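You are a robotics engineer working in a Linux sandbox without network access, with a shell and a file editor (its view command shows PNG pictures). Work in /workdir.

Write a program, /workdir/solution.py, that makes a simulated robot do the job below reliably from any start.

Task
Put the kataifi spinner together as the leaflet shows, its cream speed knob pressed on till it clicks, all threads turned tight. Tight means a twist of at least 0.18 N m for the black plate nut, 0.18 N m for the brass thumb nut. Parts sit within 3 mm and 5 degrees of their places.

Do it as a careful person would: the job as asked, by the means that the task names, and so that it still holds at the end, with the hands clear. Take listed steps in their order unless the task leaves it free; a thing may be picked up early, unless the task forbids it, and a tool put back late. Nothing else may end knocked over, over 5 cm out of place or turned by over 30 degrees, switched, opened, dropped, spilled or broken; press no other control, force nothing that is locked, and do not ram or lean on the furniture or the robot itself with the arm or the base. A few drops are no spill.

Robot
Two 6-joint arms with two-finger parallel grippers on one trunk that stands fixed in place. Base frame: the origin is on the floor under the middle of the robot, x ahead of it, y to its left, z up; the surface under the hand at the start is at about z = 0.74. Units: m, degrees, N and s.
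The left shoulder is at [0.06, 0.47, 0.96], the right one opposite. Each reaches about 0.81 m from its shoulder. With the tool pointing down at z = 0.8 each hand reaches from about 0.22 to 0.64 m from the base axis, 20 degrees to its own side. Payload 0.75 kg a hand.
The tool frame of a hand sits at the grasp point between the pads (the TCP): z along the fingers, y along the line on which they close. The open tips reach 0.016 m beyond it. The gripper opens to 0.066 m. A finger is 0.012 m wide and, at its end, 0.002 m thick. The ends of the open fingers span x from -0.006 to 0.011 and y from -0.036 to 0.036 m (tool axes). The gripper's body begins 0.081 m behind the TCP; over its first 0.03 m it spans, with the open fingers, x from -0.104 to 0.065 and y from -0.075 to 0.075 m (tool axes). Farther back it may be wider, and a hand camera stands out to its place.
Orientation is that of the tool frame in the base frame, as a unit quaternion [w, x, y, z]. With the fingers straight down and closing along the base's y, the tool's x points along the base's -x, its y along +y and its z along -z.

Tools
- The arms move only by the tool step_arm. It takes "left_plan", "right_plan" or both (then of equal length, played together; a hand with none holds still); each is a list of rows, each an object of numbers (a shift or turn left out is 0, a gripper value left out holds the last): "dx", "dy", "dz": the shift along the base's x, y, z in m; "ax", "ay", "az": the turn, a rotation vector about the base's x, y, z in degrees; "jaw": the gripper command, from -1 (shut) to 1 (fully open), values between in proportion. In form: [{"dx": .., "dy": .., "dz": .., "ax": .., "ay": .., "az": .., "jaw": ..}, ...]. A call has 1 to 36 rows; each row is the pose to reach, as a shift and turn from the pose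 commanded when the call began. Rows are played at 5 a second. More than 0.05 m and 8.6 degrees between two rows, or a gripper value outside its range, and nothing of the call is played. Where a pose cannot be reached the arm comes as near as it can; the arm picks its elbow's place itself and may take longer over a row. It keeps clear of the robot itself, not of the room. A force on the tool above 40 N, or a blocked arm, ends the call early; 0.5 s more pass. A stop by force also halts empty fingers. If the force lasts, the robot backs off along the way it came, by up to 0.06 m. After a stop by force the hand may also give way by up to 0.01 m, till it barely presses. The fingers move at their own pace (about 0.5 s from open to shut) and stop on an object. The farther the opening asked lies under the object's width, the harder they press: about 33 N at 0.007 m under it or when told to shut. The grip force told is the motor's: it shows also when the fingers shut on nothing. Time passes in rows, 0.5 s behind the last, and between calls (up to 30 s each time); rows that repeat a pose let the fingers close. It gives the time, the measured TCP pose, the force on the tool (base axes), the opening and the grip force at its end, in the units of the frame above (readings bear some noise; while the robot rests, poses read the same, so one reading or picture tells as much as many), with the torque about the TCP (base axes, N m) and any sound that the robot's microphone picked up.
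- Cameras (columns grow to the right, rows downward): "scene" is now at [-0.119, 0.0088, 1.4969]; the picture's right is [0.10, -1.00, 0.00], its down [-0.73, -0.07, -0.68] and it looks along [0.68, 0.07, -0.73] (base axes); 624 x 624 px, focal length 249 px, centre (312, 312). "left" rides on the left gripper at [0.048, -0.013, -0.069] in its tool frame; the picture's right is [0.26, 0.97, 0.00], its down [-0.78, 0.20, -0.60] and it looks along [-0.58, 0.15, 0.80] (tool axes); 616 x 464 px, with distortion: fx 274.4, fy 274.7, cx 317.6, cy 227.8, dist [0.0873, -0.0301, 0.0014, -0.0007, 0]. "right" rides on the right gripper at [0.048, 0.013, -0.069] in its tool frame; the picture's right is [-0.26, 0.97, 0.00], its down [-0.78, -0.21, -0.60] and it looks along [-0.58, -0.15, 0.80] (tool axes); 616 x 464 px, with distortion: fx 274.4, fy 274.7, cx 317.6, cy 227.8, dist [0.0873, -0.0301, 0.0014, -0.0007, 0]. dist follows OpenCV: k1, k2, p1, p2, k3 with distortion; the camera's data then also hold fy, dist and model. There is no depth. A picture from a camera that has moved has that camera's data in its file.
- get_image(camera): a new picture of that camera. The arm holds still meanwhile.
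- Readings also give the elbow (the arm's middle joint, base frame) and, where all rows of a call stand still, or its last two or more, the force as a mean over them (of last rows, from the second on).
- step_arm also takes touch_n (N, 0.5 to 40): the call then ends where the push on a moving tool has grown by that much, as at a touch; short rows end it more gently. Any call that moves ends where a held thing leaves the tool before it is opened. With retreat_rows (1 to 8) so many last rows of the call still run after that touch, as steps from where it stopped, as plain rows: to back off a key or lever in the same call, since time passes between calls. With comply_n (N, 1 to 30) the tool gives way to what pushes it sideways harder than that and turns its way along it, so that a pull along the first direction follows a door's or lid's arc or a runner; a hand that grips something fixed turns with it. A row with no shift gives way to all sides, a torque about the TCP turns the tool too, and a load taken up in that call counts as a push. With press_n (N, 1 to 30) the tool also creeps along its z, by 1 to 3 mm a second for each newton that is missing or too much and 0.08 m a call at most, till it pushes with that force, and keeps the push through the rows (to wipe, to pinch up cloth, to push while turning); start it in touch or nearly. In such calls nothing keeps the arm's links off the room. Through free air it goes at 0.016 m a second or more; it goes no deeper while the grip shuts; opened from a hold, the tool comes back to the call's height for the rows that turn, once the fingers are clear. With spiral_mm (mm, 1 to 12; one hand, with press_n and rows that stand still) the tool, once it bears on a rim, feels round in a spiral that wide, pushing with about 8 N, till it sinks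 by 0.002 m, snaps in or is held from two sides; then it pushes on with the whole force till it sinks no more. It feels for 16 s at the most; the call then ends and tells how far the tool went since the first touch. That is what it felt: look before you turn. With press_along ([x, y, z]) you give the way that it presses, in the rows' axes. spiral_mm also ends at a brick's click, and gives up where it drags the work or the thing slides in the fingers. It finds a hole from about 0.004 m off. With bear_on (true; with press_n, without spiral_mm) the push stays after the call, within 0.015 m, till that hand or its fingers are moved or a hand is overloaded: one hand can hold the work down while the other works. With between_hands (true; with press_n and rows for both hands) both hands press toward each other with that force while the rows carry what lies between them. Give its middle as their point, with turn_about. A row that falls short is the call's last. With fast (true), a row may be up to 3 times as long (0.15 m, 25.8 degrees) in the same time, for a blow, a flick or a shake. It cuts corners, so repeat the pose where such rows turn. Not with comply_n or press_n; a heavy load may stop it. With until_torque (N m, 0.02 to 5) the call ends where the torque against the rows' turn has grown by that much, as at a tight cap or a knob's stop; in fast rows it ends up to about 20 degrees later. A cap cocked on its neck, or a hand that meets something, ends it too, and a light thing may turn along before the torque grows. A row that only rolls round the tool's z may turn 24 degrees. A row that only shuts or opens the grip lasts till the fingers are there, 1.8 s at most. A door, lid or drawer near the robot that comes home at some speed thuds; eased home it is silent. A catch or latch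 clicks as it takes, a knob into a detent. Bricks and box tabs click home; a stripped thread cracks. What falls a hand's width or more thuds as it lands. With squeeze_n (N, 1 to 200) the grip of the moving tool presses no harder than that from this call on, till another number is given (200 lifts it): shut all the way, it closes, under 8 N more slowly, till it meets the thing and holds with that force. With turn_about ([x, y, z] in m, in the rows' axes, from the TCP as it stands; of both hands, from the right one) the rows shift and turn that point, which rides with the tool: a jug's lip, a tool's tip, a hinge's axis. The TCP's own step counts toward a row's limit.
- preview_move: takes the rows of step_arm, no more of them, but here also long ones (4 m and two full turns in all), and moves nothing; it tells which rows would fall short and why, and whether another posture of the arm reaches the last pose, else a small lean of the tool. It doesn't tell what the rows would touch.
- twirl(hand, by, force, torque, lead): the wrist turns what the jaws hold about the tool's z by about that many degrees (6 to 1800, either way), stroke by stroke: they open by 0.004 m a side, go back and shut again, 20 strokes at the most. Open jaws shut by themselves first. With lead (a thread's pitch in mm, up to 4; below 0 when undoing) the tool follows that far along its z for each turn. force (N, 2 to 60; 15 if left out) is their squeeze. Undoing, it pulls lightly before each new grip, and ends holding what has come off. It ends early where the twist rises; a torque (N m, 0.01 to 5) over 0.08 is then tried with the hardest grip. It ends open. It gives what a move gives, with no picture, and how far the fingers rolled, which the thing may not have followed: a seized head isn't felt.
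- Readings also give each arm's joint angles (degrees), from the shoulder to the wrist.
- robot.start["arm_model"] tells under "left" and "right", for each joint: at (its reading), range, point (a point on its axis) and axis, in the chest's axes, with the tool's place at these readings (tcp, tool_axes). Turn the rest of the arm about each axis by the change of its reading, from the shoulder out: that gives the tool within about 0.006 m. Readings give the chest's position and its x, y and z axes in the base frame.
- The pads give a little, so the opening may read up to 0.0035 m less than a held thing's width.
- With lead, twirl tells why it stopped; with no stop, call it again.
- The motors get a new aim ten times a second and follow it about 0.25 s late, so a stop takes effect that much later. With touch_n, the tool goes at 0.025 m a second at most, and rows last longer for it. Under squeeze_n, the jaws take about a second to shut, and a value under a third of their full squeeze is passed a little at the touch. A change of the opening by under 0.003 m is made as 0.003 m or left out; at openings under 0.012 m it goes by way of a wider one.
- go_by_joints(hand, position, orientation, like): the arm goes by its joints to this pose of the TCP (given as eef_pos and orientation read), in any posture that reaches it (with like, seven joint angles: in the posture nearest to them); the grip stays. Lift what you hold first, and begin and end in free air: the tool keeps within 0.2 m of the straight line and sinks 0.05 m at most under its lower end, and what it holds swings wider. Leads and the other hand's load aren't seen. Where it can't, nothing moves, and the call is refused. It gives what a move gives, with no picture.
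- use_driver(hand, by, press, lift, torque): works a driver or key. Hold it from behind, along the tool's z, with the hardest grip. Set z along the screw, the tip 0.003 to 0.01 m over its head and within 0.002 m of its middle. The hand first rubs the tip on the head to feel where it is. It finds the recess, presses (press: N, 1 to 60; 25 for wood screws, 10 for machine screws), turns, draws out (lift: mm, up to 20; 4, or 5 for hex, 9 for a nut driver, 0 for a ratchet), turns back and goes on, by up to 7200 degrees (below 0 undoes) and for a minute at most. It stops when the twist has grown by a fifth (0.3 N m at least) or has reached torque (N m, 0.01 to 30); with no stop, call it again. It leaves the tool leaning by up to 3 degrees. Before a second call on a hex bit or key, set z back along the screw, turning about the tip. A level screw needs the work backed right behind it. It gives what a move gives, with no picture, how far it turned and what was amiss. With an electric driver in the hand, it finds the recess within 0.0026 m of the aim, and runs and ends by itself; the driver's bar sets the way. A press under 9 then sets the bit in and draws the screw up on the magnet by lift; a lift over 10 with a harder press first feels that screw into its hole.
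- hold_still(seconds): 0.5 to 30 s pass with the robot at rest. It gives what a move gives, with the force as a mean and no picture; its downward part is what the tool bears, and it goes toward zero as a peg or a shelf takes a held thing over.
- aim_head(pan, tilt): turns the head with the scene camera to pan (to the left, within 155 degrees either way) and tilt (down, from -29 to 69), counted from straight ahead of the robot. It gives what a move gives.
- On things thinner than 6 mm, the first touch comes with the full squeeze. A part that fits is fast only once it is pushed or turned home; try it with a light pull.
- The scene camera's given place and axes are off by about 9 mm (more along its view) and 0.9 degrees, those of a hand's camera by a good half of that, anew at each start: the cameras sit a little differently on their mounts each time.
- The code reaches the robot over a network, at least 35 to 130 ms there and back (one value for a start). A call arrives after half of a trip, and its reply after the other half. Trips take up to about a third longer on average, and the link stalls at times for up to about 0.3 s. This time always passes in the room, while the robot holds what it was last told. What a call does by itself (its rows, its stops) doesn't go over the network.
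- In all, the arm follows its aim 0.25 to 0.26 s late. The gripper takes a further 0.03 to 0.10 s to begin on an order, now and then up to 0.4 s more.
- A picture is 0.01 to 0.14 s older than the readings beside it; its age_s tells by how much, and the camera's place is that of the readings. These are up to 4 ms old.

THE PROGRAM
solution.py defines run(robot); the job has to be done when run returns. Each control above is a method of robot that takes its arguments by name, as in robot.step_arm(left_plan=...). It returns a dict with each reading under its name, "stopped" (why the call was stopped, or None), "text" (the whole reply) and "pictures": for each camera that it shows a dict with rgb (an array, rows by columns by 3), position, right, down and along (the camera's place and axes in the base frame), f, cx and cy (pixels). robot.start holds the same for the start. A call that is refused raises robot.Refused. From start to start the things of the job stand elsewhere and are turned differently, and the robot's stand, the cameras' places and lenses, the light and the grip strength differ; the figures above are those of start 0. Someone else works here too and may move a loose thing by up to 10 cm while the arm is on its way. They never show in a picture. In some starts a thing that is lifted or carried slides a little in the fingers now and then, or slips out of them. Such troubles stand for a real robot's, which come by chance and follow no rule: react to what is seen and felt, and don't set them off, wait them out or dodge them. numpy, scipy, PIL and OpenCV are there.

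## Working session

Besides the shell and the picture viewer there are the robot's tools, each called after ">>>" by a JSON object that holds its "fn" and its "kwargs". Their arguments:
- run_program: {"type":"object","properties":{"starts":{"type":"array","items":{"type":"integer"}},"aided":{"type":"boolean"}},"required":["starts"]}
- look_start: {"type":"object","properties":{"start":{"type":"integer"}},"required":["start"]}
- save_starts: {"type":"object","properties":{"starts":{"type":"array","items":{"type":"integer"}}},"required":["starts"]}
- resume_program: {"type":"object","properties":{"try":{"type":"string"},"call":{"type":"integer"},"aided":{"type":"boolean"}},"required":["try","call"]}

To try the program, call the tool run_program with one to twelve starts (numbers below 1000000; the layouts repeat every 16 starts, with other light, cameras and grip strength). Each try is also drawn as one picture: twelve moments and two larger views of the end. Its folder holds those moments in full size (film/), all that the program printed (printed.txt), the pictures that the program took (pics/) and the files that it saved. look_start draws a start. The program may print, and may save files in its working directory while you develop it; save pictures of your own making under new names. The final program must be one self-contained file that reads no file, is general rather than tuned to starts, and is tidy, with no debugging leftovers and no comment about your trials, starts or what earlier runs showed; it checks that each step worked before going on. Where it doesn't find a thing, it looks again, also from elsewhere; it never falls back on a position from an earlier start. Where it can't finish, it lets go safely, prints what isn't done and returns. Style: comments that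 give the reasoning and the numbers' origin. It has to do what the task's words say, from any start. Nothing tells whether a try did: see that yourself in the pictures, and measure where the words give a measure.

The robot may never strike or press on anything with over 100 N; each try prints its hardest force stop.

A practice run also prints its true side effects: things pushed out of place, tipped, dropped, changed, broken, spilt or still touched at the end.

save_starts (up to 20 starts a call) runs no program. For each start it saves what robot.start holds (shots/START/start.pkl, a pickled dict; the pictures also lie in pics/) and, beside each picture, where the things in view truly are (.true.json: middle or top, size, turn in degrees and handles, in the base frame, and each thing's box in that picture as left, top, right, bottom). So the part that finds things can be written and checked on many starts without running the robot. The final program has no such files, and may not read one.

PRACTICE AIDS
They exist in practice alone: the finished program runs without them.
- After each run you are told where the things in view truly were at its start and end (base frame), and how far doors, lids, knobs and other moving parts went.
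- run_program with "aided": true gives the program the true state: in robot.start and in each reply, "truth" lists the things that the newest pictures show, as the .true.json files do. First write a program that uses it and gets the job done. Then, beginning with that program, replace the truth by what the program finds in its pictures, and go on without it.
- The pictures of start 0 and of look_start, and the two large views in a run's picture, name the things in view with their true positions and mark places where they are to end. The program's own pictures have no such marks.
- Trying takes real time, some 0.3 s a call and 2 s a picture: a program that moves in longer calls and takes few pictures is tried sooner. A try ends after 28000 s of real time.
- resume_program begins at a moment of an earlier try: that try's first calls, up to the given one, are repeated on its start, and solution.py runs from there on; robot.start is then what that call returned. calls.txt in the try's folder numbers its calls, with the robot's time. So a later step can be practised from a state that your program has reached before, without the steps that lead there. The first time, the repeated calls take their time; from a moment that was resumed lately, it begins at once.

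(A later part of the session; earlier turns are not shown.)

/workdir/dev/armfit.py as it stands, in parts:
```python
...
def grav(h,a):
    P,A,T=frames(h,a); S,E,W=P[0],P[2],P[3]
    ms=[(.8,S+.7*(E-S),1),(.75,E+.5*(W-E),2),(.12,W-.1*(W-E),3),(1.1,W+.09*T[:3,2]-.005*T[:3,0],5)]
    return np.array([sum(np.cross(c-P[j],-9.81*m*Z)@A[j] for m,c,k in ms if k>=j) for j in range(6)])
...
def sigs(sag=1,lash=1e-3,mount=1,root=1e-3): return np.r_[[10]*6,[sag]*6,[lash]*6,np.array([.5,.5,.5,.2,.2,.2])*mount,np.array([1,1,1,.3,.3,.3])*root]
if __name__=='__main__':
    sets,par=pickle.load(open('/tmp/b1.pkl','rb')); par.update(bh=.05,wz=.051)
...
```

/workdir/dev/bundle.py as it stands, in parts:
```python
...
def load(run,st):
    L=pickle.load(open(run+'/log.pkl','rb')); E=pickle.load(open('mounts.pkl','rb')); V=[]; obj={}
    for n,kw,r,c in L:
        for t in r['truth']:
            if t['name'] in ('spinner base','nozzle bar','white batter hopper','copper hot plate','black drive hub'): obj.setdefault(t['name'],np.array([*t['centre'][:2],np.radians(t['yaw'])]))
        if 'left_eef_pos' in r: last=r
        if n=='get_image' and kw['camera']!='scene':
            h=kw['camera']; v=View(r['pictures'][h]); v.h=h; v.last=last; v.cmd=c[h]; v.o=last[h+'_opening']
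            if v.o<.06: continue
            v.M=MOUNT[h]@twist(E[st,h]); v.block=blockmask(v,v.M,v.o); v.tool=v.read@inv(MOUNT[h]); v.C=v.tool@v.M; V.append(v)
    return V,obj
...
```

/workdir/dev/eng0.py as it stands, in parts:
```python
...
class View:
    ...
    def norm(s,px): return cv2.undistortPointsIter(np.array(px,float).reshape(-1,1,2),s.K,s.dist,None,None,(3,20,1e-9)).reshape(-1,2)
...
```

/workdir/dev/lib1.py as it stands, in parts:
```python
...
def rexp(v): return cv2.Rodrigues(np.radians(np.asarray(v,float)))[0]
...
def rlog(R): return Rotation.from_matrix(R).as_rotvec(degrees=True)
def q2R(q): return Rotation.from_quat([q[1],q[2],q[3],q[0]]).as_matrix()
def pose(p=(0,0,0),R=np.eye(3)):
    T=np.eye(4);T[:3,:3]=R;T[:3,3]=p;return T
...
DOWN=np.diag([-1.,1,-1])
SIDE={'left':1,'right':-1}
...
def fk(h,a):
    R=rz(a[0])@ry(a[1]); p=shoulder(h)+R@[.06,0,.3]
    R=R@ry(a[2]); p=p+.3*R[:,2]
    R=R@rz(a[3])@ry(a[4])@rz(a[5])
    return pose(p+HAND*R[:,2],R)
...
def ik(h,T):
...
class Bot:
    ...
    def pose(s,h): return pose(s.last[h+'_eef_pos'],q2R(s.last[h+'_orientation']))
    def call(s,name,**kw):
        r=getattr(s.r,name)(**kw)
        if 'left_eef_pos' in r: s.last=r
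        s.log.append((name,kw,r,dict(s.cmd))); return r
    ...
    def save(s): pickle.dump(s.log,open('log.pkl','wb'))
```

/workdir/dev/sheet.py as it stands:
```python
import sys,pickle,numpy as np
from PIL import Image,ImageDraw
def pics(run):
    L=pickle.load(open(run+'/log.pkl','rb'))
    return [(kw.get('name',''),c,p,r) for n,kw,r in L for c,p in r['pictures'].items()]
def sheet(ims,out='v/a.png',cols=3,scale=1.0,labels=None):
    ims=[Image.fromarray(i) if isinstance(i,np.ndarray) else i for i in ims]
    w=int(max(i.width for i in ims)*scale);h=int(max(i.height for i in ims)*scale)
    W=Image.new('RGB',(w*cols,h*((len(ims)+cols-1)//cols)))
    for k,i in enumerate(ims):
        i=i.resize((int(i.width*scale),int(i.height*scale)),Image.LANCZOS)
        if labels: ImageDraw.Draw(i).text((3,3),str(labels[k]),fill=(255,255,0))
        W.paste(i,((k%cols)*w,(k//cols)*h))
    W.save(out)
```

View /workdir/v/a.png

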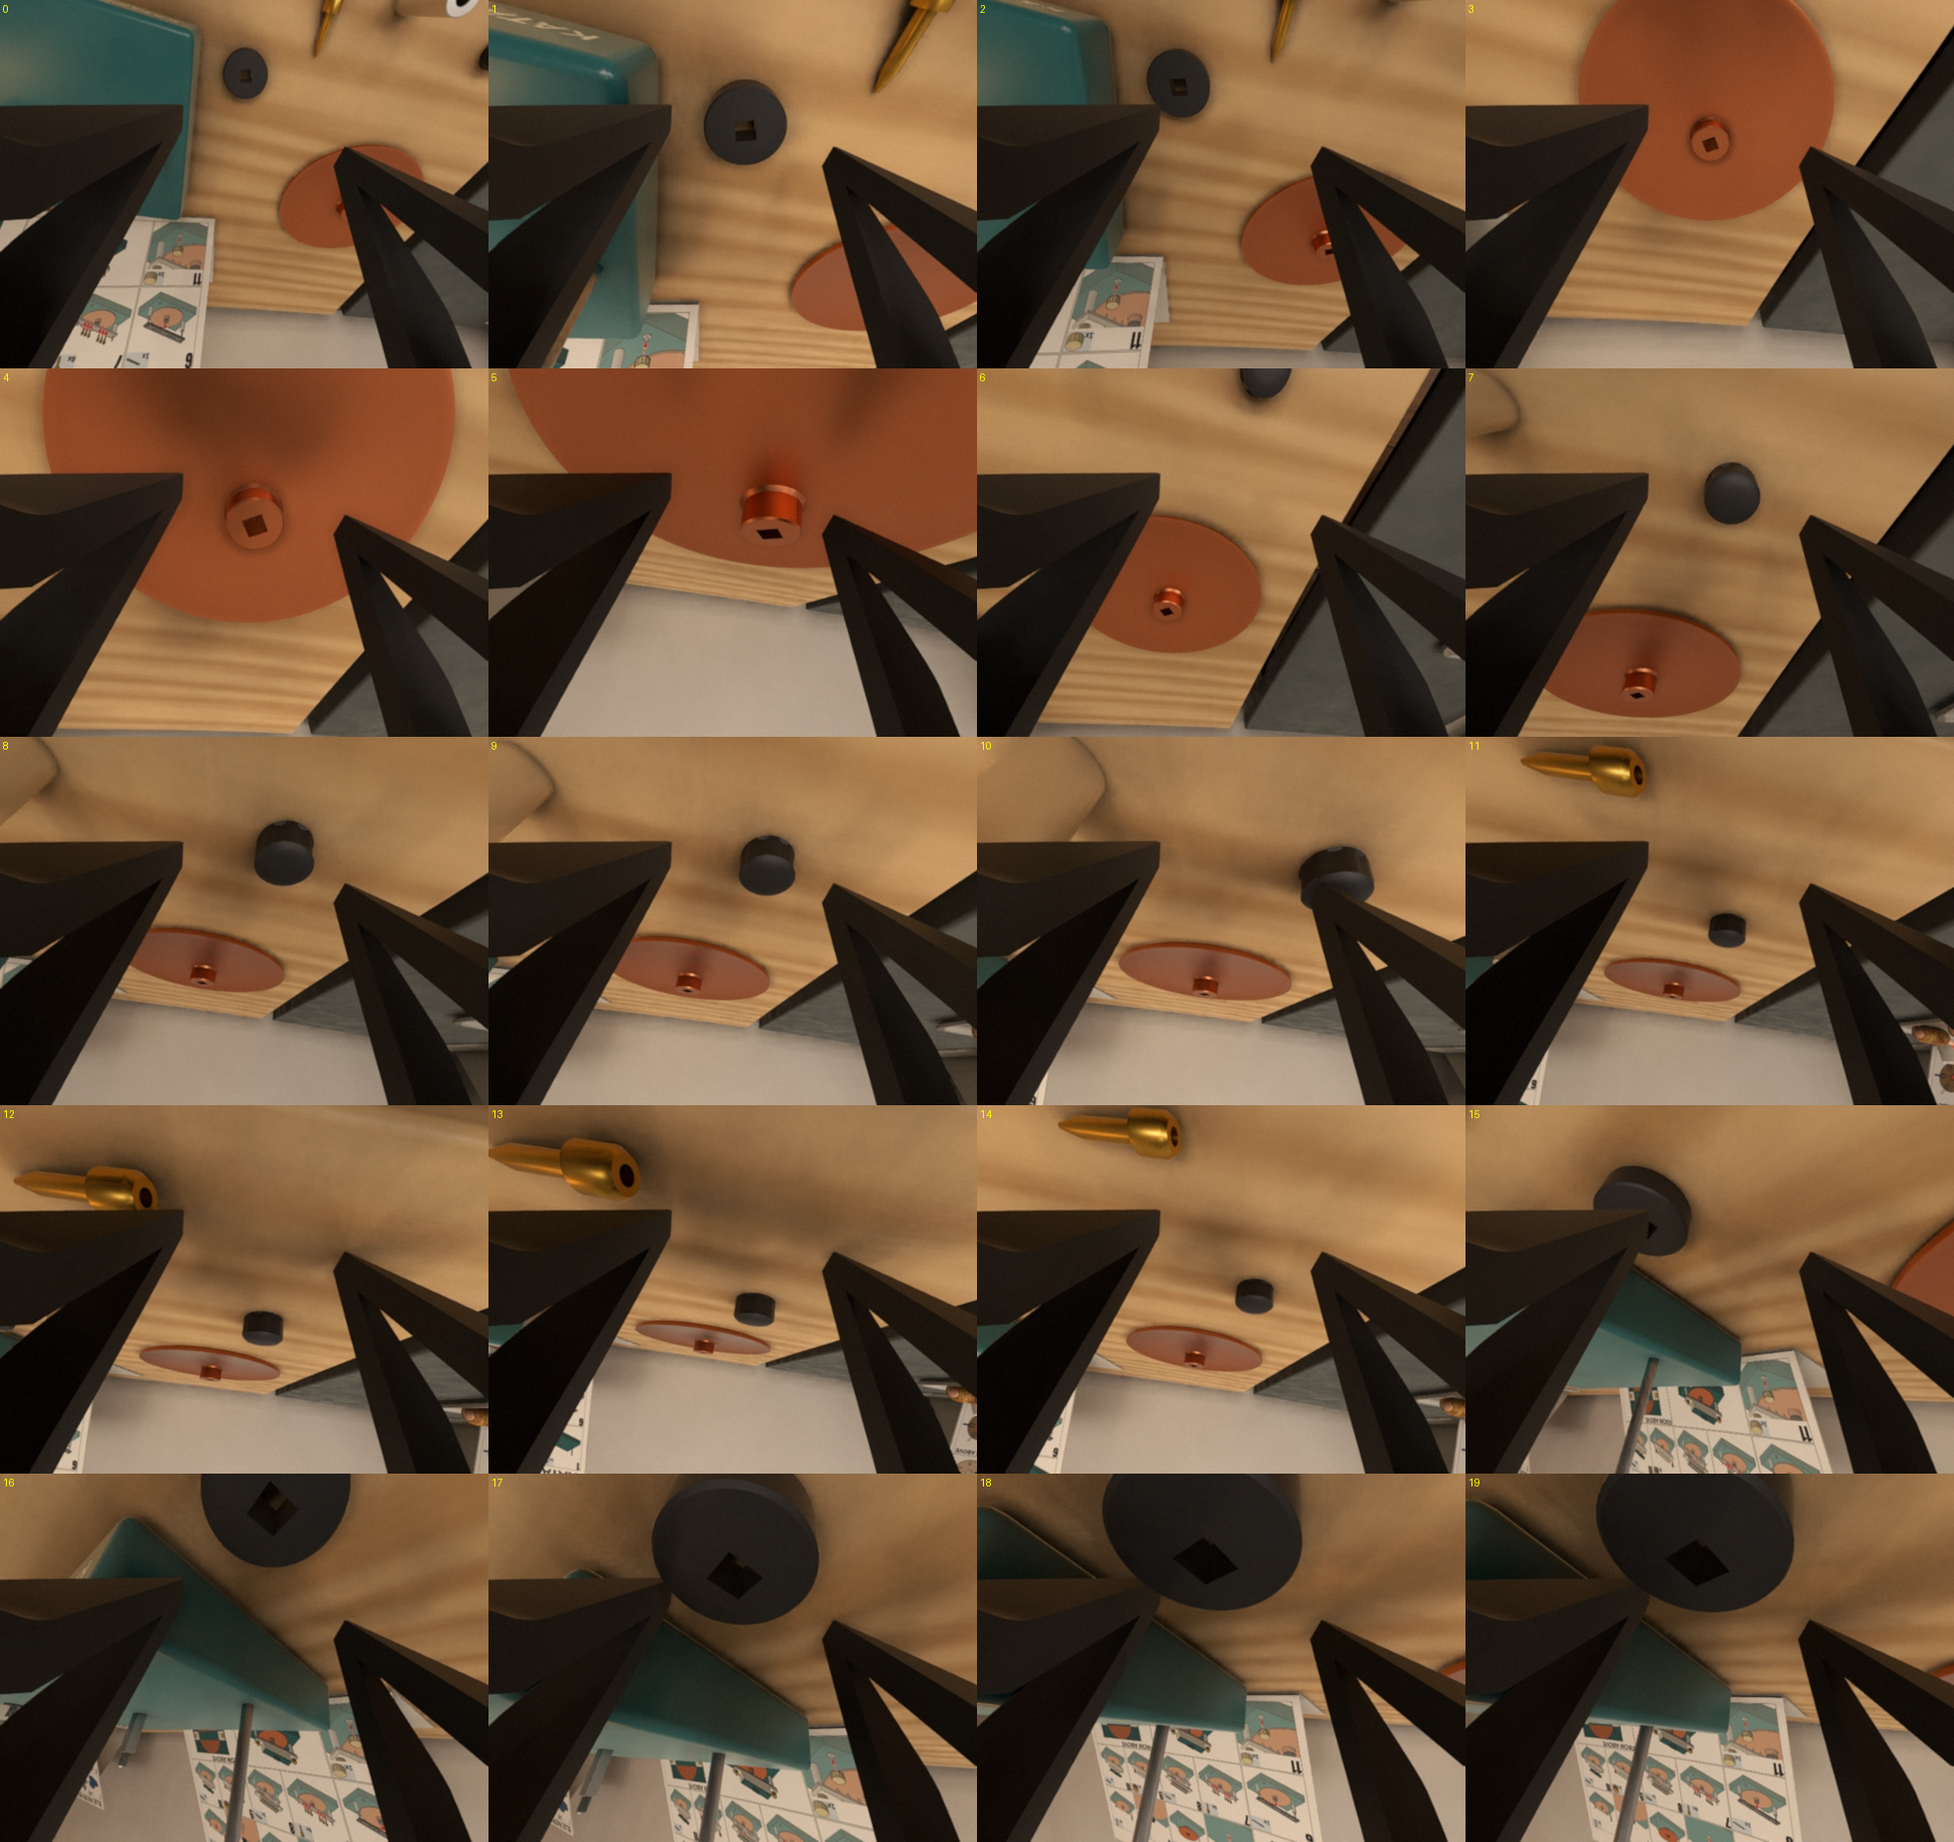

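```bash
cd /workdir/dev; cat >> sheet.py <<'E'
def plot(series,w=600,h=150,title=''):
    import cv2
    im=np.full((h,w,3),255,np.uint8); xs=np.concatenate([s[0] for s in series]); ys=np.concatenate([s[1] for s in series])
    x0,x1,y0,y1=xs.min(),xs.max()+1e-9,ys.min(),ys.max()+1e-9
    for (x,y),c in zip(series,[(220,0,0),(0,0,220),(0,150,0),(200,120,0),(150,0,150),(0,150,150)]):
        p=np.c_[5+(np.array(x)-x0)/(x1-x0)*(w-10),h-5-(np.array(y)-y0)/(y1-y0)*(h-10)].astype(np.int32)
        cv2.polylines(im,[p],False,c,1,cv2.LINE_AA)
        for q in p: cv2.circle(im,tuple(map(int,q)),2,c,-1)
    cv2.putText(im,f'{title} y {y0:.2f}..{y1:.2f} x {x0:.1f}..{x1:.1f}',(5,12),0,.4,(0,0,0)); im[-1]=0; im[:,-1]=0
    return im
E
cat > t.py <<'E'
from armfit import *
from sheet import *
P={}
for st in (0,5):
  L=pickle.load(open(f'runs/006_start{st}/log.pkl','rb'))
  h='left'; t=[];C=[];A=[]
  for n,kw,r,c in L[2:-1]:
        T=pose(r[h+'_eef_pos'],q2R(r[h+'_orientation'])); a=ik(h,T); t.append(r['clock']); C.append(ik(h,c[h])); A.append(a)
  C=np.array(C);A=np.array(A)
  for j in range(6): P[j,st]=plot([(t,C[:,j]),(t,A[:,j])],title=str(j))
sheet([P[k] for k in sorted(P)],cols=2)
E
python t.py
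```

```text
(no output)
```

View /workdir/v/a.png

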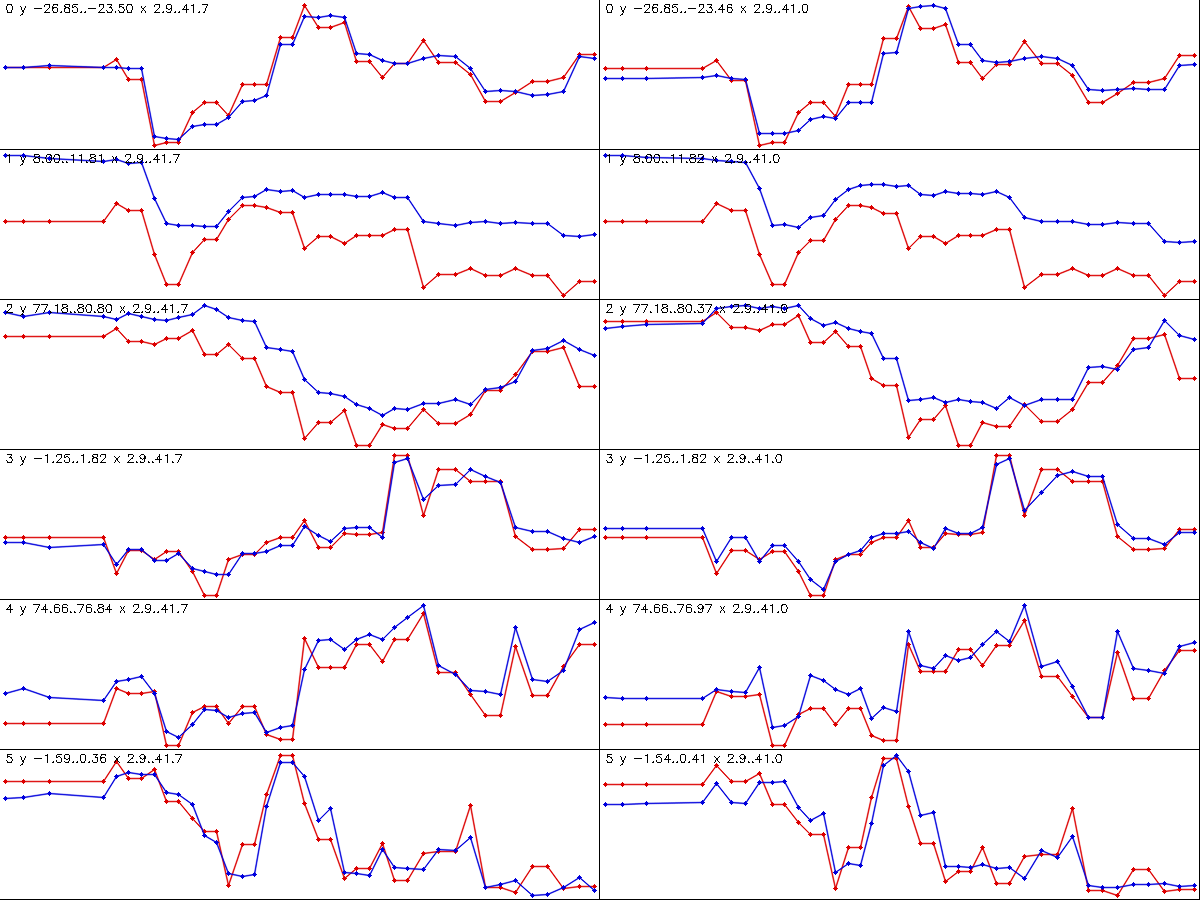

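```bash
cd /workdir
cat dev/lib1.py - > solution.py <<'E'

def R2q(R): x,y,z,w=Rotation.from_matrix(R).as_quat(); return [float(w),float(x),float(y),float(z)]
def row(T,C): return dict(zip(('dx','dy','dz','ax','ay','az'),map(float,np.r_[T[:3,3]-C[:3,3],rlog(T[:3,:3]@C[:3,:3].T)])))
def extra(r): return [l for l in r['text'].split('\n') if not any(l.startswith(k) for k in ('left_','right_','chest','head','clock','left joints','right joints'))]
def run(robot):
    b=Bot(robot); rng=np.random.default_rng(1)
    def gj(h,T):
        b.cmd[h]=T
        return b.call('go_by_joints',hand=h,position=[float(v) for v in T[:3,3]],orientation=R2q(T[:3,:3]))
    try:
        for a in ([-25,10,80,0,75,0],[-10,45,35,10,60,60],[0,-15,120,-30,50,-40],[-15,25,55,30,100,20],[0,55,25,-60,40,100],[-10,5,110,20,-30,0],[-10,35,65,70,35,-60]):
            A={'left':np.array(a,float),'right':np.array(a,float)*[-1,1,1,-1,1,-1]}
            if a[4]<0: continue
            for h in SIDE: gj(h,fk(h,A[h]))
            for i in range(10):
                kw={}
                for h in SIDE:
                    if i%2==0 or 1: d=(-1)**i*np.array([1,1,-1,1,-1,1])*(2 if i<4 else 1.2)*(np.array([1,1,1,1,1,1]) if i<8 else np.array([1,1,-1,-1,1,1]))
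                    T=fk(h,A[h]+d); kw[h+'_plan']=[row(T,b.cmd[h])]*(1 if i in(2,3) else 3); b.cmd[h]=T
                b.call('step_arm',**kw)
        h='right'; T=pose([.30,-.55,.85],DOWN); gj(h,pose([.3,-.55,.95],DOWN)); gj(h,T)
        def show(t,r): print(t,r['clock'],r['stopped'],r[h+'_eef_pos'],r[h+'_force'],r[h+'_torque'],r[h+'_opening'],r[h+'_grip_force'],extra(r))
        for j in(.5,0,-.5,-.8,-1,0): show(j,b.call('step_arm',right_plan=[{'jaw':j}]))
        for tn in (3,8):
            gj(h,T)
            show('touch',b.call('step_arm',right_plan=[{'dz':-.01*k} for k in range(1,13)],touch_n=tn))
            show('hold',b.call('hold_still',seconds=1))
            show('up',b.call('step_arm',right_plan=[{'dz':.04}]*2))
        gj(h,pose([.3,-.55,.78],DOWN))
        show('press',b.call('step_arm',right_plan=[{}]*12,press_n=5))
        show('hold',b.call('hold_still',seconds=1))
        show('up',b.call('step_arm',right_plan=[{'dz':.04}]*2))
        gj(h,T); show('ref',b.call('step_arm',right_plan=[{'dz':-.04},{'dz':-.08},{'dz':-.04},{'dz':-.04}]))
    finally: b.save()
E
```

```text
(no output)
```

>>> {"fn": "run_program", "kwargs": {"starts": [0,2,10], "aided": true}}

```text
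start 0: the program crashed; ended at 4 s after 4 calls; force stops 0; side effects: none; picture: runs/007_start0/film.png
truly, at the start (base frame, m): spinner base middle [0.529, 0.078, 0.815], turned -91.0 degrees; black drive hub middle [0.455, 0.285, 0.747], turned -165.0 degrees; copper hot plate middle [0.605, 0.478, 0.751], turned -58.0 degrees; spacer sleeve middle [0.371, 0.412, 0.771], turned 9.0 degrees; spacer sleeve middle [0.315, 0.268, 0.771], turned -144.0 degrees; brass nozzle middle [0.378, 0.272, 0.745], turned -7.0 degrees; brass nozzle middle [0.292, 0.445, 0.746], turned -168.0 degrees; brass nozzle middle [0.38, 0.174, 0.746], turned -171.0 degrees; brass nozzle middle [0.403, 0.348, 0.746], turned -87.0 degrees; brass nozzle middle [0.381, 0.112, 0.746], turned 23.0 degrees; brass nozzle middle [0.287, 0.08, 0.746], turned -125.0 degrees; nozzle bar middle [0.476, -0.137, 0.745], turned -4.0 degrees; white batter hopper middle [0.496, -0.22, 0.768], turned 2.0 degrees; hopper lid middle [0.49, -0.295, 0.754], turned 0.0 degrees; black plate nut middle [0.388, 0.524, 0.749], turned -156.0 degrees; brass thumb nut middle [0.412, -0.373, 0.752], turned -113.0 degrees
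truly, at the end (base frame, m): spinner base middle [0.529, 0.078, 0.815], turned -91.0 degrees; black drive hub middle [0.455, 0.285, 0.747], turned -165.0 degrees; copper hot plate middle [0.605, 0.478, 0.751], turned -58.0 degrees; spacer sleeve middle [0.371, 0.412, 0.771], turned 9.0 degrees; spacer sleeve middle [0.315, 0.268, 0.771], turned -144.0 degrees; brass nozzle middle [0.378, 0.272, 0.745], turned -7.0 degrees; brass nozzle middle [0.292, 0.445, 0.746], turned -168.0 degrees; brass nozzle middle [0.38, 0.174, 0.746], turned -171.0 degrees; brass nozzle middle [0.403, 0.348, 0.746], turned -87.0 degrees; brass nozzle middle [0.381, 0.112, 0.746], turned 23.0 degrees; brass nozzle middle [0.287, 0.08, 0.746], turned -125.0 degrees; nozzle bar middle [0.476, -0.137, 0.745], turned -4.0 degrees; white batter hopper middle [0.496, -0.22, 0.768], turned 2.0 degrees; hopper lid middle [0.49, -0.295, 0.754], turned 0.0 degrees; black plate nut middle [0.388, 0.524, 0.749], turned -156.0 degrees; brass thumb nut middle [0.412, -0.373, 0.752], turned -113.0 degrees
Traceback (most recent call last):
  File "solution.py", line 83, in run
    b.call('step_arm',**kw)
    ~~~~~~^^^^^^^^^^^^^^^^^
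  File "solution.py", line 39, in call
    r=getattr(s.r,name)(**kw)
Refused: row 1 steps farther than a row can; nothing moved

start 2: the program crashed; ended at 4 s after 4 calls; force stops 0; side effects: none; picture: runs/007_start2/film.png
truly, at the start (base frame, m): spinner base middle [0.505, 0.1, 0.815], turned -90.0 degrees; black drive hub middle [0.349, 0.382, 0.747], turned 36.0 degrees; copper hot plate middle [0.576, 0.459, 0.751], turned -83.0 degrees; spacer sleeve middle [0.359, 0.543, 0.771], turned 164.0 degrees; spacer sleeve middle [0.394, 0.457, 0.771], turned -107.0 degrees; brass nozzle middle [0.363, 0.293, 0.745], turned 146.0 degrees; brass nozzle middle [0.437, 0.31, 0.746], turned -106.0 degrees; brass nozzle middle [0.318, -0.225, 0.746], turned 127.0 degrees; brass nozzle middle [0.324, -0.04, 0.746], turned 127.0 degrees; brass nozzle middle [0.293, 0.166, 0.745], turned 1.0 degrees; brass nozzle middle [0.275, 0.05, 0.745], turned -98.0 degrees; nozzle bar middle [0.49, -0.121, 0.745], turned 2.0 degrees; white batter hopper middle [0.54, -0.204, 0.768], turned 0.0 degrees; hopper lid middle [0.522, -0.289, 0.754], turned -4.0 degrees; black plate nut middle [0.378, 0.604, 0.749], turned -128.0 degrees; brass thumb nut middle [0.329, -0.399, 0.752], turned 102.0 degrees
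truly, at the end (base frame, m): spinner base middle [0.505, 0.1, 0.815], turned -90.0 degrees; black drive hub middle [0.349, 0.382, 0.747], turned 36.0 degrees; copper hot plate middle [0.576, 0.459, 0.751], turned -83.0 degrees; spacer sleeve middle [0.359, 0.543, 0.771], turned 164.0 degrees; spacer sleeve middle [0.394, 0.457, 0.771], turned -107.0 degrees; brass nozzle middle [0.363, 0.293, 0.745], turned 146.0 degrees; brass nozzle middle [0.437, 0.31, 0.746], turned -106.0 degrees; brass nozzle middle [0.318, -0.225, 0.746], turned 127.0 degrees; brass nozzle middle [0.324, -0.04, 0.746], turned 127.0 degrees; brass nozzle middle [0.293, 0.166, 0.745], turned 1.0 degrees; brass nozzle middle [0.275, 0.05, 0.745], turned -98.0 degrees; nozzle bar middle [0.49, -0.121, 0.745], turned 2.0 degrees; white batter hopper middle [0.54, -0.204, 0.768], turned 0.0 degrees; hopper lid middle [0.522, -0.289, 0.754], turned -4.0 degrees; black plate nut middle [0.378, 0.604, 0.749], turned -128.0 degrees; brass thumb nut middle [0.329, -0.399, 0.752], turned 102.0 degrees
Traceback (most recent call last):
  File "solution.py", line 83, in run
    b.call('step_arm',**kw)
    ~~~~~~^^^^^^^^^^^^^^^^^
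  File "solution.py", line 39, in call
    r=getattr(s.r,name)(**kw)
Refused: row 1 steps farther than a row can; nothing moved

start 10: the program crashed; ended at 4 s after 4 calls; force stops 0; side effects: none; picture: runs/007_start10/film.png
truly, at the start (base frame, m): spinner base middle [0.517, 0.005, 0.815], turned -88.0 degrees; black drive hub middle [0.329, 0.188, 0.747], turned -94.0 degrees; copper hot plate middle [0.571, 0.349, 0.751], turned -173.0 degrees; spacer sleeve middle [0.317, 0.433, 0.771], turned -178.0 degrees; spacer sleeve middle [0.38, 0.251, 0.771], turned -109.0 degrees; brass nozzle middle [0.383, 0.192, 0.746], turned 180.0 degrees; brass nozzle middle [0.364, 0.379, 0.746], turned -21.0 degrees; brass nozzle middle [0.34, -0.159, 0.746], turned 52.0 degrees; brass nozzle middle [0.291, 0.123, 0.745], turned 121.0 degrees; brass nozzle middle [0.373, -0.022, 0.745], turned -14.0 degrees; brass nozzle middle [0.288, -0.084, 0.746], turned -171.0 degrees; nozzle bar middle [0.495, -0.225, 0.745], turned 0.0 degrees; white batter hopper middle [0.594, -0.303, 0.768], turned 2.0 degrees; hopper lid middle [0.526, -0.45, 0.754], turned -50.0 degrees; black plate nut middle [0.327, 0.282, 0.749], turned -71.0 degrees; brass thumb nut middle [0.386, -0.323, 0.752], turned -55.0 degrees
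truly, at the end (base frame, m): spinner base middle [0.517, 0.005, 0.815], turned -88.0 degrees; black drive hub middle [0.329, 0.188, 0.747], turned -94.0 degrees; copper hot plate middle [0.571, 0.349, 0.751], turned -173.0 degrees; spacer sleeve middle [0.317, 0.433, 0.771], turned -178.0 degrees; spacer sleeve middle [0.38, 0.251, 0.771], turned -109.0 degrees; brass nozzle middle [0.383, 0.192, 0.746], turned 180.0 degrees; brass nozzle middle [0.364, 0.379, 0.746], turned -21.0 degrees; brass nozzle middle [0.34, -0.159, 0.746], turned 52.0 degrees; brass nozzle middle [0.291, 0.123, 0.745], turned 121.0 degrees; brass nozzle middle [0.373, -0.022, 0.745], turned -14.0 degrees; brass nozzle middle [0.288, -0.084, 0.746], turned -171.0 degrees; nozzle bar middle [0.495, -0.225, 0.745], turned 0.0 degrees; white batter hopper middle [0.594, -0.303, 0.768], turned 2.0 degrees; hopper lid middle [0.526, -0.45, 0.754], turned -50.0 degrees; black plate nut middle [0.327, 0.282, 0.749], turned -71.0 degrees; brass thumb nut middle [0.386, -0.323, 0.752], turned -55.0 degrees
Traceback (most recent call last):
  File "solution.py", line 83, in run
    b.call('step_arm',**kw)
    ~~~~~~^^^^^^^^^^^^^^^^^
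  File "solution.py", line 39, in call
    r=getattr(s.r,name)(**kw)
Refused: row 1 steps farther than a row can; nothing moved
```

```bash
cd /workdir; cat > dev/mock.py <<'E'
import sys,pickle,runpy,os; sys.path.insert(0,os.path.dirname(__file__))
from lib1 import *
class Mock:
    class Refused(Exception): pass
    def __init__(s,st=0):
        s.start=pickle.load(open(f'/workdir/shots/{st}/start.pkl','rb')); s.r=dict(s.start); s.t=0
        s.T={h:pose(s.r[h+'_eef_pos'],q2R(s.r[h+'_orientation'])) for h in SIDE}
    def reply(s):
        r=dict(s.r,clock=round(s.t,1),stopped=None,text='',pictures={})
        for h in SIDE:
            x,y,z,w=Rotation.from_matrix(s.T[h][:3,:3]).as_quat(); r[h+'_eef_pos']=list(s.T[h][:3,3].round(4)); r[h+'_orientation']=[w,x,y,z]
        return r
    def step_arm(s,fast=False,**kw):
        for h in SIDE:
            if h+'_plan' not in kw: continue
            C=P=s.T[h]; rows=kw[h+'_plan']; assert 1<=len(rows)<=36
            for r in rows:
                T=pose(C[:3,3]+[r.get(k,0) for k in('dx','dy','dz')],rexp([r.get(k,0) for k in('ax','ay','az')])@C[:3,:3]); k=3 if fast else 1
                assert np.linalg.norm((T-P)[:3,3])<=.05*k and np.linalg.norm(rlog(T[:3,:3]@P[:3,:3].T))<=8.6*k,'long row'
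                assert ik(h,T) is not None,'unreachable'; P=T
            s.T[h]=T
        s.t+=.2*len(rows)+.6; return s.reply()
    def go_by_joints(s,hand,position,orientation,like=None): s.T[hand]=pose(position,q2R(orientation)); s.t+=1.5; return s.reply()
    def hold_still(s,seconds): s.t+=seconds; return s.reply()
    def get_image(s,camera): return dict(stopped=None,text='',pictures={camera:s.start['pictures'][camera]})
    def aim_head(s,**kw): return s.reply()
if __name__=='__main__':
    os.chdir('/tmp'); m=Mock(); runpy.run_path('/workdir/solution.py')['run'](m); print('sim time',m.t)
E
sed -i 's/(2 if i<4 else 1.2)/(1.5 if i<4 else 1.1)/; s/d=(-1)\*\*i\*np.array(\[1,1,-1,1,-1,1\])/d=(-1)**i*np.array([.6,1,-1,.6,-.6,.6])/' solution.py; python dev/mock.py | tail -2
```

```text
ref 115.4 None [np.float64(0.3), np.float64(-0.55), np.float64(0.81)] [0.8, 0.4, 0.4] [-0.01, 0.01, 0.03] 0.066 0.0 ['']
sim time 115.40000000000005
```

>>> {"fn": "run_program", "kwargs": {"starts": [2,10], "aided": true}}

```text
start 2: the program ran to its end; ended at 132 s after 94 calls; force stops 0; side effects: none; picture: runs/008_start2/film.png
truly, at the start (base frame, m): spinner base middle [0.505, 0.1, 0.815], turned -90.0 degrees; black drive hub middle [0.349, 0.382, 0.747], turned 36.0 degrees; copper hot plate middle [0.576, 0.459, 0.751], turned -83.0 degrees; spacer sleeve middle [0.359, 0.543, 0.771], turned 164.0 degrees; spacer sleeve middle [0.394, 0.457, 0.771], turned -107.0 degrees; brass nozzle middle [0.363, 0.293, 0.745], turned 146.0 degrees; brass nozzle middle [0.437, 0.31, 0.746], turned -106.0 degrees; brass nozzle middle [0.318, -0.225, 0.746], turned 127.0 degrees; brass nozzle middle [0.324, -0.04, 0.746], turned 127.0 degrees;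 brass nozzle middle [0.293, 0.166, 0.745], turned 1.0 degrees; brass nozzle middle [0.275, 0.05, 0.745], turned -98.0 degrees; nozzle bar middle [0.49, -0.121, 0.745], turned 2.0 degrees; white batter hopper middle [0.54, -0.204, 0.768], turned 0.0 degrees; hopper lid middle [0.522, -0.289, 0.754], turned -4.0 degrees; black plate nut middle [0.378, 0.604, 0.749], turned -128.0 degrees; brass thumb nut middle [0.329, -0.399, 0.752], turned 102.0 degrees
truly, at the end (base frame, m): spinner base middle [0.505, 0.1, 0.815], turned -90.0 degrees; black drive hub middle [0.349, 0.382, 0.747], turned 36.0 degrees; copper hot plate middle [0.576, 0.459, 0.751], turned -83.0 degrees; spacer sleeve middle [0.359, 0.543, 0.771], turned 164.0 degrees; spacer sleeve middle [0.394, 0.457, 0.771], turned -107.0 degrees; brass nozzle middle [0.363, 0.293, 0.745], turned 146.0 degrees; brass nozzle middle [0.437, 0.31, 0.746], turned -106.0 degrees; brass nozzle middle [0.318, -0.225, 0.746], turned 127.0 degrees; brass nozzle middle [0.324, -0.04, 0.746], turned 127.0 degrees; brass nozzle middle [0.293, 0.166, 0.745], turned 1.0 degrees; brass nozzle middle [0.275, 0.05, 0.745], turned -98.0 degrees; nozzle bar middle [0.49, -0.121, 0.745], turned 2.0 degrees; white batter hopper middle [0.54, -0.204, 0.768], turned 0.0 degrees; hopper lid middle [0.522, -0.289, 0.754], turned -4.0 degrees; black plate nut middle [0.378, 0.604, 0.749], turned -128.0 degrees; brass thumb nut middle [0.329, -0.399, 0.752], turned 102.0 degrees
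0.5 101.5 None [0.2998, -0.5487, 0.8492] [1.7, 1.2, 3.3] [-0.03, 0.0, -0.04] 0.05 0.0 []
0 102.4 None [0.2991, -0.5493, 0.8483] [4.9, -1.4, 1.9] [0.08, 0.12, 0.02] 0.0329 0.1 []
-0.5 103.5 None [0.2989, -0.5487, 0.8482] [2.3, 0.7, 0.9] [-0.05, -0.03, 0.03] 0.017 0.1 []
-0.8 104.5 None [0.2988, -0.5487, 0.8482] [1.0, 1.8, 1.9] [-0.05, -0.04, -0.12] 0.0059 0.1 []
-1 105.5 None [0.2979, -0.5489, 0.8483] [-0.1, 0.9, 1.6] [-0.05, -0.02, -0.05] 0.0 25.9 []
0 106.5 None [0.2982, -0.5498, 0.848] [2.3, -1.7, 1.9] [0.12, 0.11, 0.04] 0.0329 0.0 []
touch 112.2 stopped in row 11 (right hand): the force on the tool changed by as much as was asked; the commanded pose now lies on the row's line, as far along as the tool got [0.2992, -0.5494, 0.7574] [0.2, -1.6, 1.5] [0.13, -0.17, 0.06] 0.0329 1.0 ["stopped in row 11 (right hand): the force on the tool changed by as much as was asked; the commanded pose now lies on the row's line, as far along as the tool got"]
hold 113.8 None [0.2992, -0.5494, 0.7574] [-0.9, -0.8, 0.5] [0.06, -0.11, 0.08] 0.0329 0.7 []
up 114.8 None [0.2942, -0.5483, 0.794] [0.5, -0.4, -7.1] [-0.08, -0.09, 0.0] 0.0329 0.1 []
touch 120.7 stopped in row 11 (right hand): the force on the tool changed by as much as was asked; the commanded pose now lies on the row's line, as far along as the tool got [0.3, -0.5491, 0.7572] [0.1, -0.5, 1.2] [0.13, -0.16, 0.06] 0.0329 0.0 ["stopped in row 11 (right hand): the force on the tool changed by as much as was asked; the commanded pose now lies on the row's line, as far along as the tool got"]
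hold 122.3 None [0.3, -0.549, 0.7573] [-0.2, -0.1, 0.3] [0.03, -0.15, 0.0] 0.0329 0.5 []
up 123.3 None [0.2945, -0.548, 0.7939] [-2.6, -1.4, -6.4] [-0.08, -0.12, 0.08] 0.0329 0.2 []
press 127.3 None [0.3001, -0.549, 0.7623] [2.3, 0.1, 3.9] [0.06, 0.09, 0.05] 0.0329 0.1 []
hold 128.9 None [0.2998, -0.5489, 0.7621] [0.9, -1.3, 5.5] [0.06, 0.13, 0.08] 0.0329 0.0 []
up 129.9 None [0.2928, -0.5479, 0.7948] [-1.3, 2.7, -7.1] [-0.12, -0.08, -0.05] 0.0329 0.0 []
ref 132.4 None [0.2922, -0.5476, 0.8057] [0.1, 1.6, -6.8] [-0.08, -0.11, -0.06] 0.0329 0.0 []

start 10: the program ran to its end; ended at 125 s after 94 calls; force stops 0; side effects: none; picture: runs/008_start10/film.png
truly, at the start (base frame, m): spinner base middle [0.517, 0.005, 0.815], turned -88.0 degrees; black drive hub middle [0.329, 0.188, 0.747], turned -94.0 degrees; copper hot plate middle [0.571, 0.349, 0.751], turned -173.0 degrees; spacer sleeve middle [0.317, 0.433, 0.771], turned -178.0 degrees; spacer sleeve middle [0.38, 0.251, 0.771], turned -109.0 degrees; brass nozzle middle [0.383, 0.192, 0.746], turned 180.0 degrees; brass nozzle middle [0.364, 0.379, 0.746], turned -21.0 degrees; brass nozzle middle [0.34, -0.159, 0.746], turned 52.0 degrees; brass nozzle middle [0.291, 0.123, 0.745], turned 121.0 degrees; brass nozzle middle [0.373, -0.022, 0.745], turned -14.0 degrees; brass nozzle middle [0.288, -0.084, 0.746], turned -171.0 degrees; nozzle bar middle [0.495, -0.225, 0.745], turned 0.0 degrees; white batter hopper middle [0.594, -0.303, 0.768], turned 2.0 degrees; hopper lid middle [0.526, -0.45, 0.754], turned -50.0 degrees; black plate nut middle [0.327, 0.282, 0.749], turned -71.0 degrees; brass thumb nut middle [0.386, -0.323, 0.752], turned -55.0 degrees
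truly, at the end (base frame, m): spinner base middle [0.517, 0.005, 0.815], turned -88.0 degrees; black drive hub middle [0.329, 0.188, 0.747], turned -94.0 degrees; copper hot plate middle [0.571, 0.349, 0.751], turned -173.0 degrees; spacer sleeve middle [0.317, 0.433, 0.771], turned -178.0 degrees; spacer sleeve middle [0.38, 0.251, 0.771], turned -109.0 degrees; brass nozzle middle [0.383, 0.192, 0.746], turned 180.0 degrees; brass nozzle middle [0.364, 0.379, 0.746], turned -21.0 degrees; brass nozzle middle [0.34, -0.159, 0.746], turned 52.0 degrees; brass nozzle middle [0.291, 0.123, 0.745], turned 121.0 degrees; brass nozzle middle [0.373, -0.022, 0.745], turned -14.0 degrees; brass nozzle middle [0.288, -0.084, 0.746], turned -171.0 degrees; nozzle bar middle [0.495, -0.225, 0.745], turned 0.0 degrees; white batter hopper middle [0.594, -0.303, 0.768], turned 2.0 degrees; hopper lid middle [0.526, -0.45, 0.754], turned -50.0 degrees; black plate nut middle [0.327, 0.282, 0.749], turned -71.0 degrees; brass thumb nut middle [0.386, -0.323, 0.752], turned -55.0 degrees
0.5 97.8 None [0.2998, -0.549, 0.8488] [3.7, 1.5, 3.0] [-0.04, 0.08, -0.01] 0.0501 0.0 []
0 98.8 None [0.2991, -0.5487, 0.8487] [0.0, 1.3, 2.5] [-0.02, -0.08, 0.11] 0.033 0.0 []
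-0.5 99.8 None [0.2991, -0.5484, 0.8486] [2.7, 0.5, 1.7] [-0.02, 0.03, 0.09] 0.0171 0.1 []
-0.8 100.7 None [0.2988, -0.5488, 0.8486] [2.3, 1.0, 1.0] [-0.06, -0.03, -0.04] 0.0059 0.1 []
-1 101.7 None [0.2988, -0.5495, 0.8484] [4.4, -1.5, 1.3] [0.1, 0.06, 0.02] 0.0 23.3 []
0 103.1 None [0.2993, -0.5498, 0.8483] [1.8, -0.8, 0.4] [0.12, 0.1, -0.01] 0.033 0.1 []
touch 105.0 stopped in row 2 (right hand): the force on the tool changed by as much as was asked; the commanded pose now lies on the row's line, as far along as the tool got [0.3004, -0.5502, 0.8458] [6.1, -3.4, -3.9] [0.0, -0.1, 0.03] 0.033 0.0 ["stopped in row 2 (right hand): the force on the tool changed by as much as was asked; the commanded pose now lies on the row's line, as far along as the tool got"]
hold 106.6 None [0.3002, -0.5501, 0.8458] [4.6, -3.1, -3.5] [0.01, -0.1, 0.06] 0.033 0.1 []
up 107.5 None [0.2956, -0.5486, 0.8825] [-1.2, 0.3, -5.5] [0.01, -0.09, -0.05] 0.033 0.0 []
touch 113.3 stopped in row 11 (right hand): the force on the tool changed by as much as was asked; the commanded pose now lies on the row's line, as far along as the tool got [0.2993, -0.5494, 0.7565] [-0.5, 1.7, 0.1] [-0.07, -0.14, -0.03] 0.0328 0.0 ["stopped in row 11 (right hand): the force on the tool changed by as much as was asked; the commanded pose now lies on the row's line, as far along as the tool got"]
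hold 114.9 None [0.2989, -0.5492, 0.7565] [-1.1, 0.7, -0.1] [-0.05, -0.05, -0.02] 0.033 0.0 []
up 115.8 None [0.2948, -0.5481, 0.7932] [-2.3, -0.6, -6.6] [0.01, -0.1, 0.06] 0.033 0.0 []
press 119.7 None [0.2998, -0.5499, 0.7623] [1.9, -1.8, 4.2] [0.05, 0.09, 0.0] 0.033 0.0 []
hold 121.3 None [0.2995, -0.5498, 0.7621] [2.3, -0.2, 3.9] [0.03, 0.11, -0.03] 0.033 0.0 []
up 122.2 None [0.2919, -0.5471, 0.7975] [-1.5, 2.1, -6.0] [-0.06, -0.06, -0.06] 0.033 0.0 []
ref 124.6 None [0.2915, -0.5472, 0.8042] [-0.5, 1.5, -6.6] [-0.04, -0.12, -0.12] 0.033 0.0 []
```

```bash
cd /workdir/dev; cat > t.py <<'E'
from armfit import *
from scipy.optimize import least_squares
def joints(r,h):
    s=SIDE[h]; q=np.array(r[h+'_joint angles']); return np.array([-s*q[0],q[1],q[3],-s*q[4],q[5],-s*q[6]])
for run in('008_start2','008_start10'):
  L=pickle.load(open(f'runs/{run}/log.pkl','rb'))
  for h in SIDE:
    D=[];prev=None
    for n,kw,r,c in L[1:73]:
        a=ik(h,pose(r[h+'_eef_pos'],q2R(r[h+'_orientation'])))
        if n=='step_arm': D.append((ik(h,c[h])-a,np.sign(a-prev),grav(h,a),len(kw[h+'_plan']),a,joints(r,h)-a))
        prev=a
    E,S,G,N,A,Q=map(np.array,zip(*D))
    print(run,h,'joint read - ik',Q.mean(0).round(2),Q.std(0).round(2))
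    for j in range(6):
        M=np.c_[S[:,j],S[:,j]*(N==1),G[:,j],S[:,j]*np.abs(G[:,j]),np.ones(len(E))]
        if j in(0,5): M[:,2:4]=0
        x=np.linalg.lstsq(M,E[:,j],rcond=None)[0]; print(j,x.round(3),'rms',(M@x-E[:,j]).std().round(3),'G',G[:,j].min().round(1),G[:,j].max().round(1))
print(np.c_[E[:,1:3],S[:,1:3],G[:,1:3],N][:20].round(2))
E
python t.py
```

```text
008_start2 left joint read - ik [  0.01   0.12  -0.18  29.99 -13.24 -29.94] [ 0.05  0.07  0.13 67.15 29.82 67.15]
0 [ 0.235 -0.066 -0.     0.     0.081] rms 0.209 G 0.0 0.0
1 [ 0.248  0.069 -0.074  0.05  -0.451] rms 0.37 G 4.4 12.5
2 [ 2.537 -0.183 -0.745 -0.416  2.969] rms 0.751 G 4.6 5.4
3 [ 0.142 -0.052 -0.047 -0.142  0.03 ] rms 0.481 G -0.5 0.6
4 [ 0.074  0.072 -0.263  0.045  0.063] rms 0.27 G 0.0 0.6
5 [ 0.136  0.047  0.     0.    -0.051] rms 0.687 G -0.0 0.0
008_start2 right joint read - ik [  0.     0.11  -0.16 -30.01 -13.38  29.95] [ 0.03  0.07  0.12 67.13 30.07 67.13]
0 [ 0.187 -0.002  0.     0.    -0.063] rms 0.195 G 0.0 0.0
1 [ 0.402  0.231 -0.105  0.019 -0.223] rms 0.744 G 4.4 12.5
2 [ 2.592  0.421 -0.382 -0.474  1.265] rms 1.214 G 4.6 5.4
3 [ 0.054  0.068 -0.504 -0.157 -0.051] rms 0.525 G -0.6 0.5
4 [ 0.083  0.13   0.02  -0.186 -0.128] rms 0.486 G 0.0 0.6
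5 [ 0.063  0.293  0.     0.    -0.022] rms 0.675 G -0.0 0.0
008_start10 left joint read - ik [  0.     0.1   -0.14  30.02 -13.26 -29.96] [ 0.03  0.07  0.13 67.13 29.81 67.14]
0 [ 0.239 -0.092 -0.     0.     0.013] rms 0.152 G 0.0 0.0
1 [ 0.344  0.143 -0.104  0.026 -0.1  ] rms 0.435 G 4.3 12.5
2 [ 2.668  0.232 -0.356 -0.479  0.921] rms 0.557 G 4.6 5.4
3 [ 0.061  0.13  -0.144 -0.085  0.067] rms 0.3 G -0.5 0.6
4 [ 0.104  0.081 -0.589  0.001  0.195] rms 0.305 G 0.0 0.6
5 [ 0.199  0.096  0.     0.    -0.026] rms 0.459 G -0.0 0.0
008_start10 right joint read - ik [  0.     0.1   -0.15 -29.99 -13.37  29.94] [ 0.04  0.08  0.16 67.11 30.13 67.13]
0 [ 0.172 -0.006 -0.     0.     0.012] rms 0.166 G 0.0 0.0
1 [ 0.374 -0.139 -0.162  0.026  0.36 ] rms 0.561 G 4.3 12.5
2 [ 2.705 -0.217  0.159 -0.489 -1.405] rms 0.898 G 4.6 5.4
3 [ 0.208  0.194 -0.596 -0.685 -0.006] rms 0.486 G -0.6 0.5
4 [ 0.144  0.422 -0.613 -0.388  0.057] rms 0.364 G 0.0 0.6
5 [ 0.133 -0.014  0.     0.    -0.006] rms 0.633 G -0.0 0.0
[[-0.44 -1.2   1.   -1.    7.94  4.95  3.  ]
 [-1.85  0.23 -1.    1.    7.72  4.91  3.  ]
 [-0.49 -0.87  1.   -1.    7.95  4.94  1.  ]
 [-1.32 -0.52 -1.    1.    7.66  4.92  1.  ]
 [-0.2  -1.51  1.   -1.    7.86  4.94  3.  ]
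 [-1.4  -0.41 -1.    1.    7.72  4.92  3.  ]
 [ 0.05 -1.62  1.   -1.    7.83  4.94  3.  ]
 [-1.17 -0.42 -1.    1.    7.7   4.93  3.  ]
 [-0.1  -0.52  1.    1.    7.83  4.92  3.  ]
 [-1.39 -1.2  -1.   -1.    7.74  4.94  3.  ]
 [-0.06 -2.48  1.   -1.   11.68  5.25  3.  ]
 [-2.6   0.16 -1.    1.   11.61  5.22  3.  ]
 [-1.26  0.19  1.   -1.   11.75  5.23  1.  ]
 [-1.87 -0.79 -1.    1.   11.57  5.23  1.  ]
 [-0.2  -1.73  1.   -1.   11.66  5.24  3.  ]
 [-2.19 -0.27 -1.    1.   11.62  5.22  3.  ]
 [-1.07  0.13  1.   -1.   11.71  5.24  3.  ]
 [-2.35  0.23 -1.    1.   11.63  5.22  3.  ]
 [-1.24  0.56  1.   -1.   11.71  5.22  3.  ]
 [-2.45 -0.79 -1.   -1.   11.63  5.22  3.  ]]
```

```bash
cd /workdir; cat dev/lib1.py - > solution.py <<'E'

def R2q(R): x,y,z,w=Rotation.from_matrix(R).as_quat(); return [float(w),float(x),float(y),float(z)]
def row(T,C): return dict(zip(('dx','dy','dz','ax','ay','az'),map(float,np.r_[T[:3,3]-C[:3,3],rlog(T[:3,:3]@C[:3,:3].T)])))
def run(robot):
    b=Bot(robot); rng=np.random.default_rng(1); h='left'; a=np.array([-30,35,50,0,65,0.])
    def gj(h,T):
        b.cmd[h]=T
        return b.call('go_by_joints',hand=h,position=[float(v) for v in T[:3,3]],orientation=R2q(T[:3,:3]))
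    try:
        T=fk(h,a); gj(h,T)
        for i in range(20): b.call('step_arm',left_plan=[{}])
        for i in range(10): b.call('step_arm',left_plan=[{}]*5)
        for i in range(10): b.call('step_arm',right_plan=[{}])
        for i in range(10): gj(h,T)
        for i in range(5): b.call('hold_still',seconds=.5)
        for i in range(30):
            N=pose(T[:3,3]+[0,0,-.001*(i+1)],T[:3,:3]); b.call('step_arm',left_plan=[row(N,b.cmd[h])]); b.cmd[h]=N
        for i in range(30): gj(h,pose(T[:3,3]+[0,0,-.03-.001*(i+1)],T[:3,:3]))
    finally: b.save()
E
python dev/mock.py
```

```text
sim time 127.99999999999991
```

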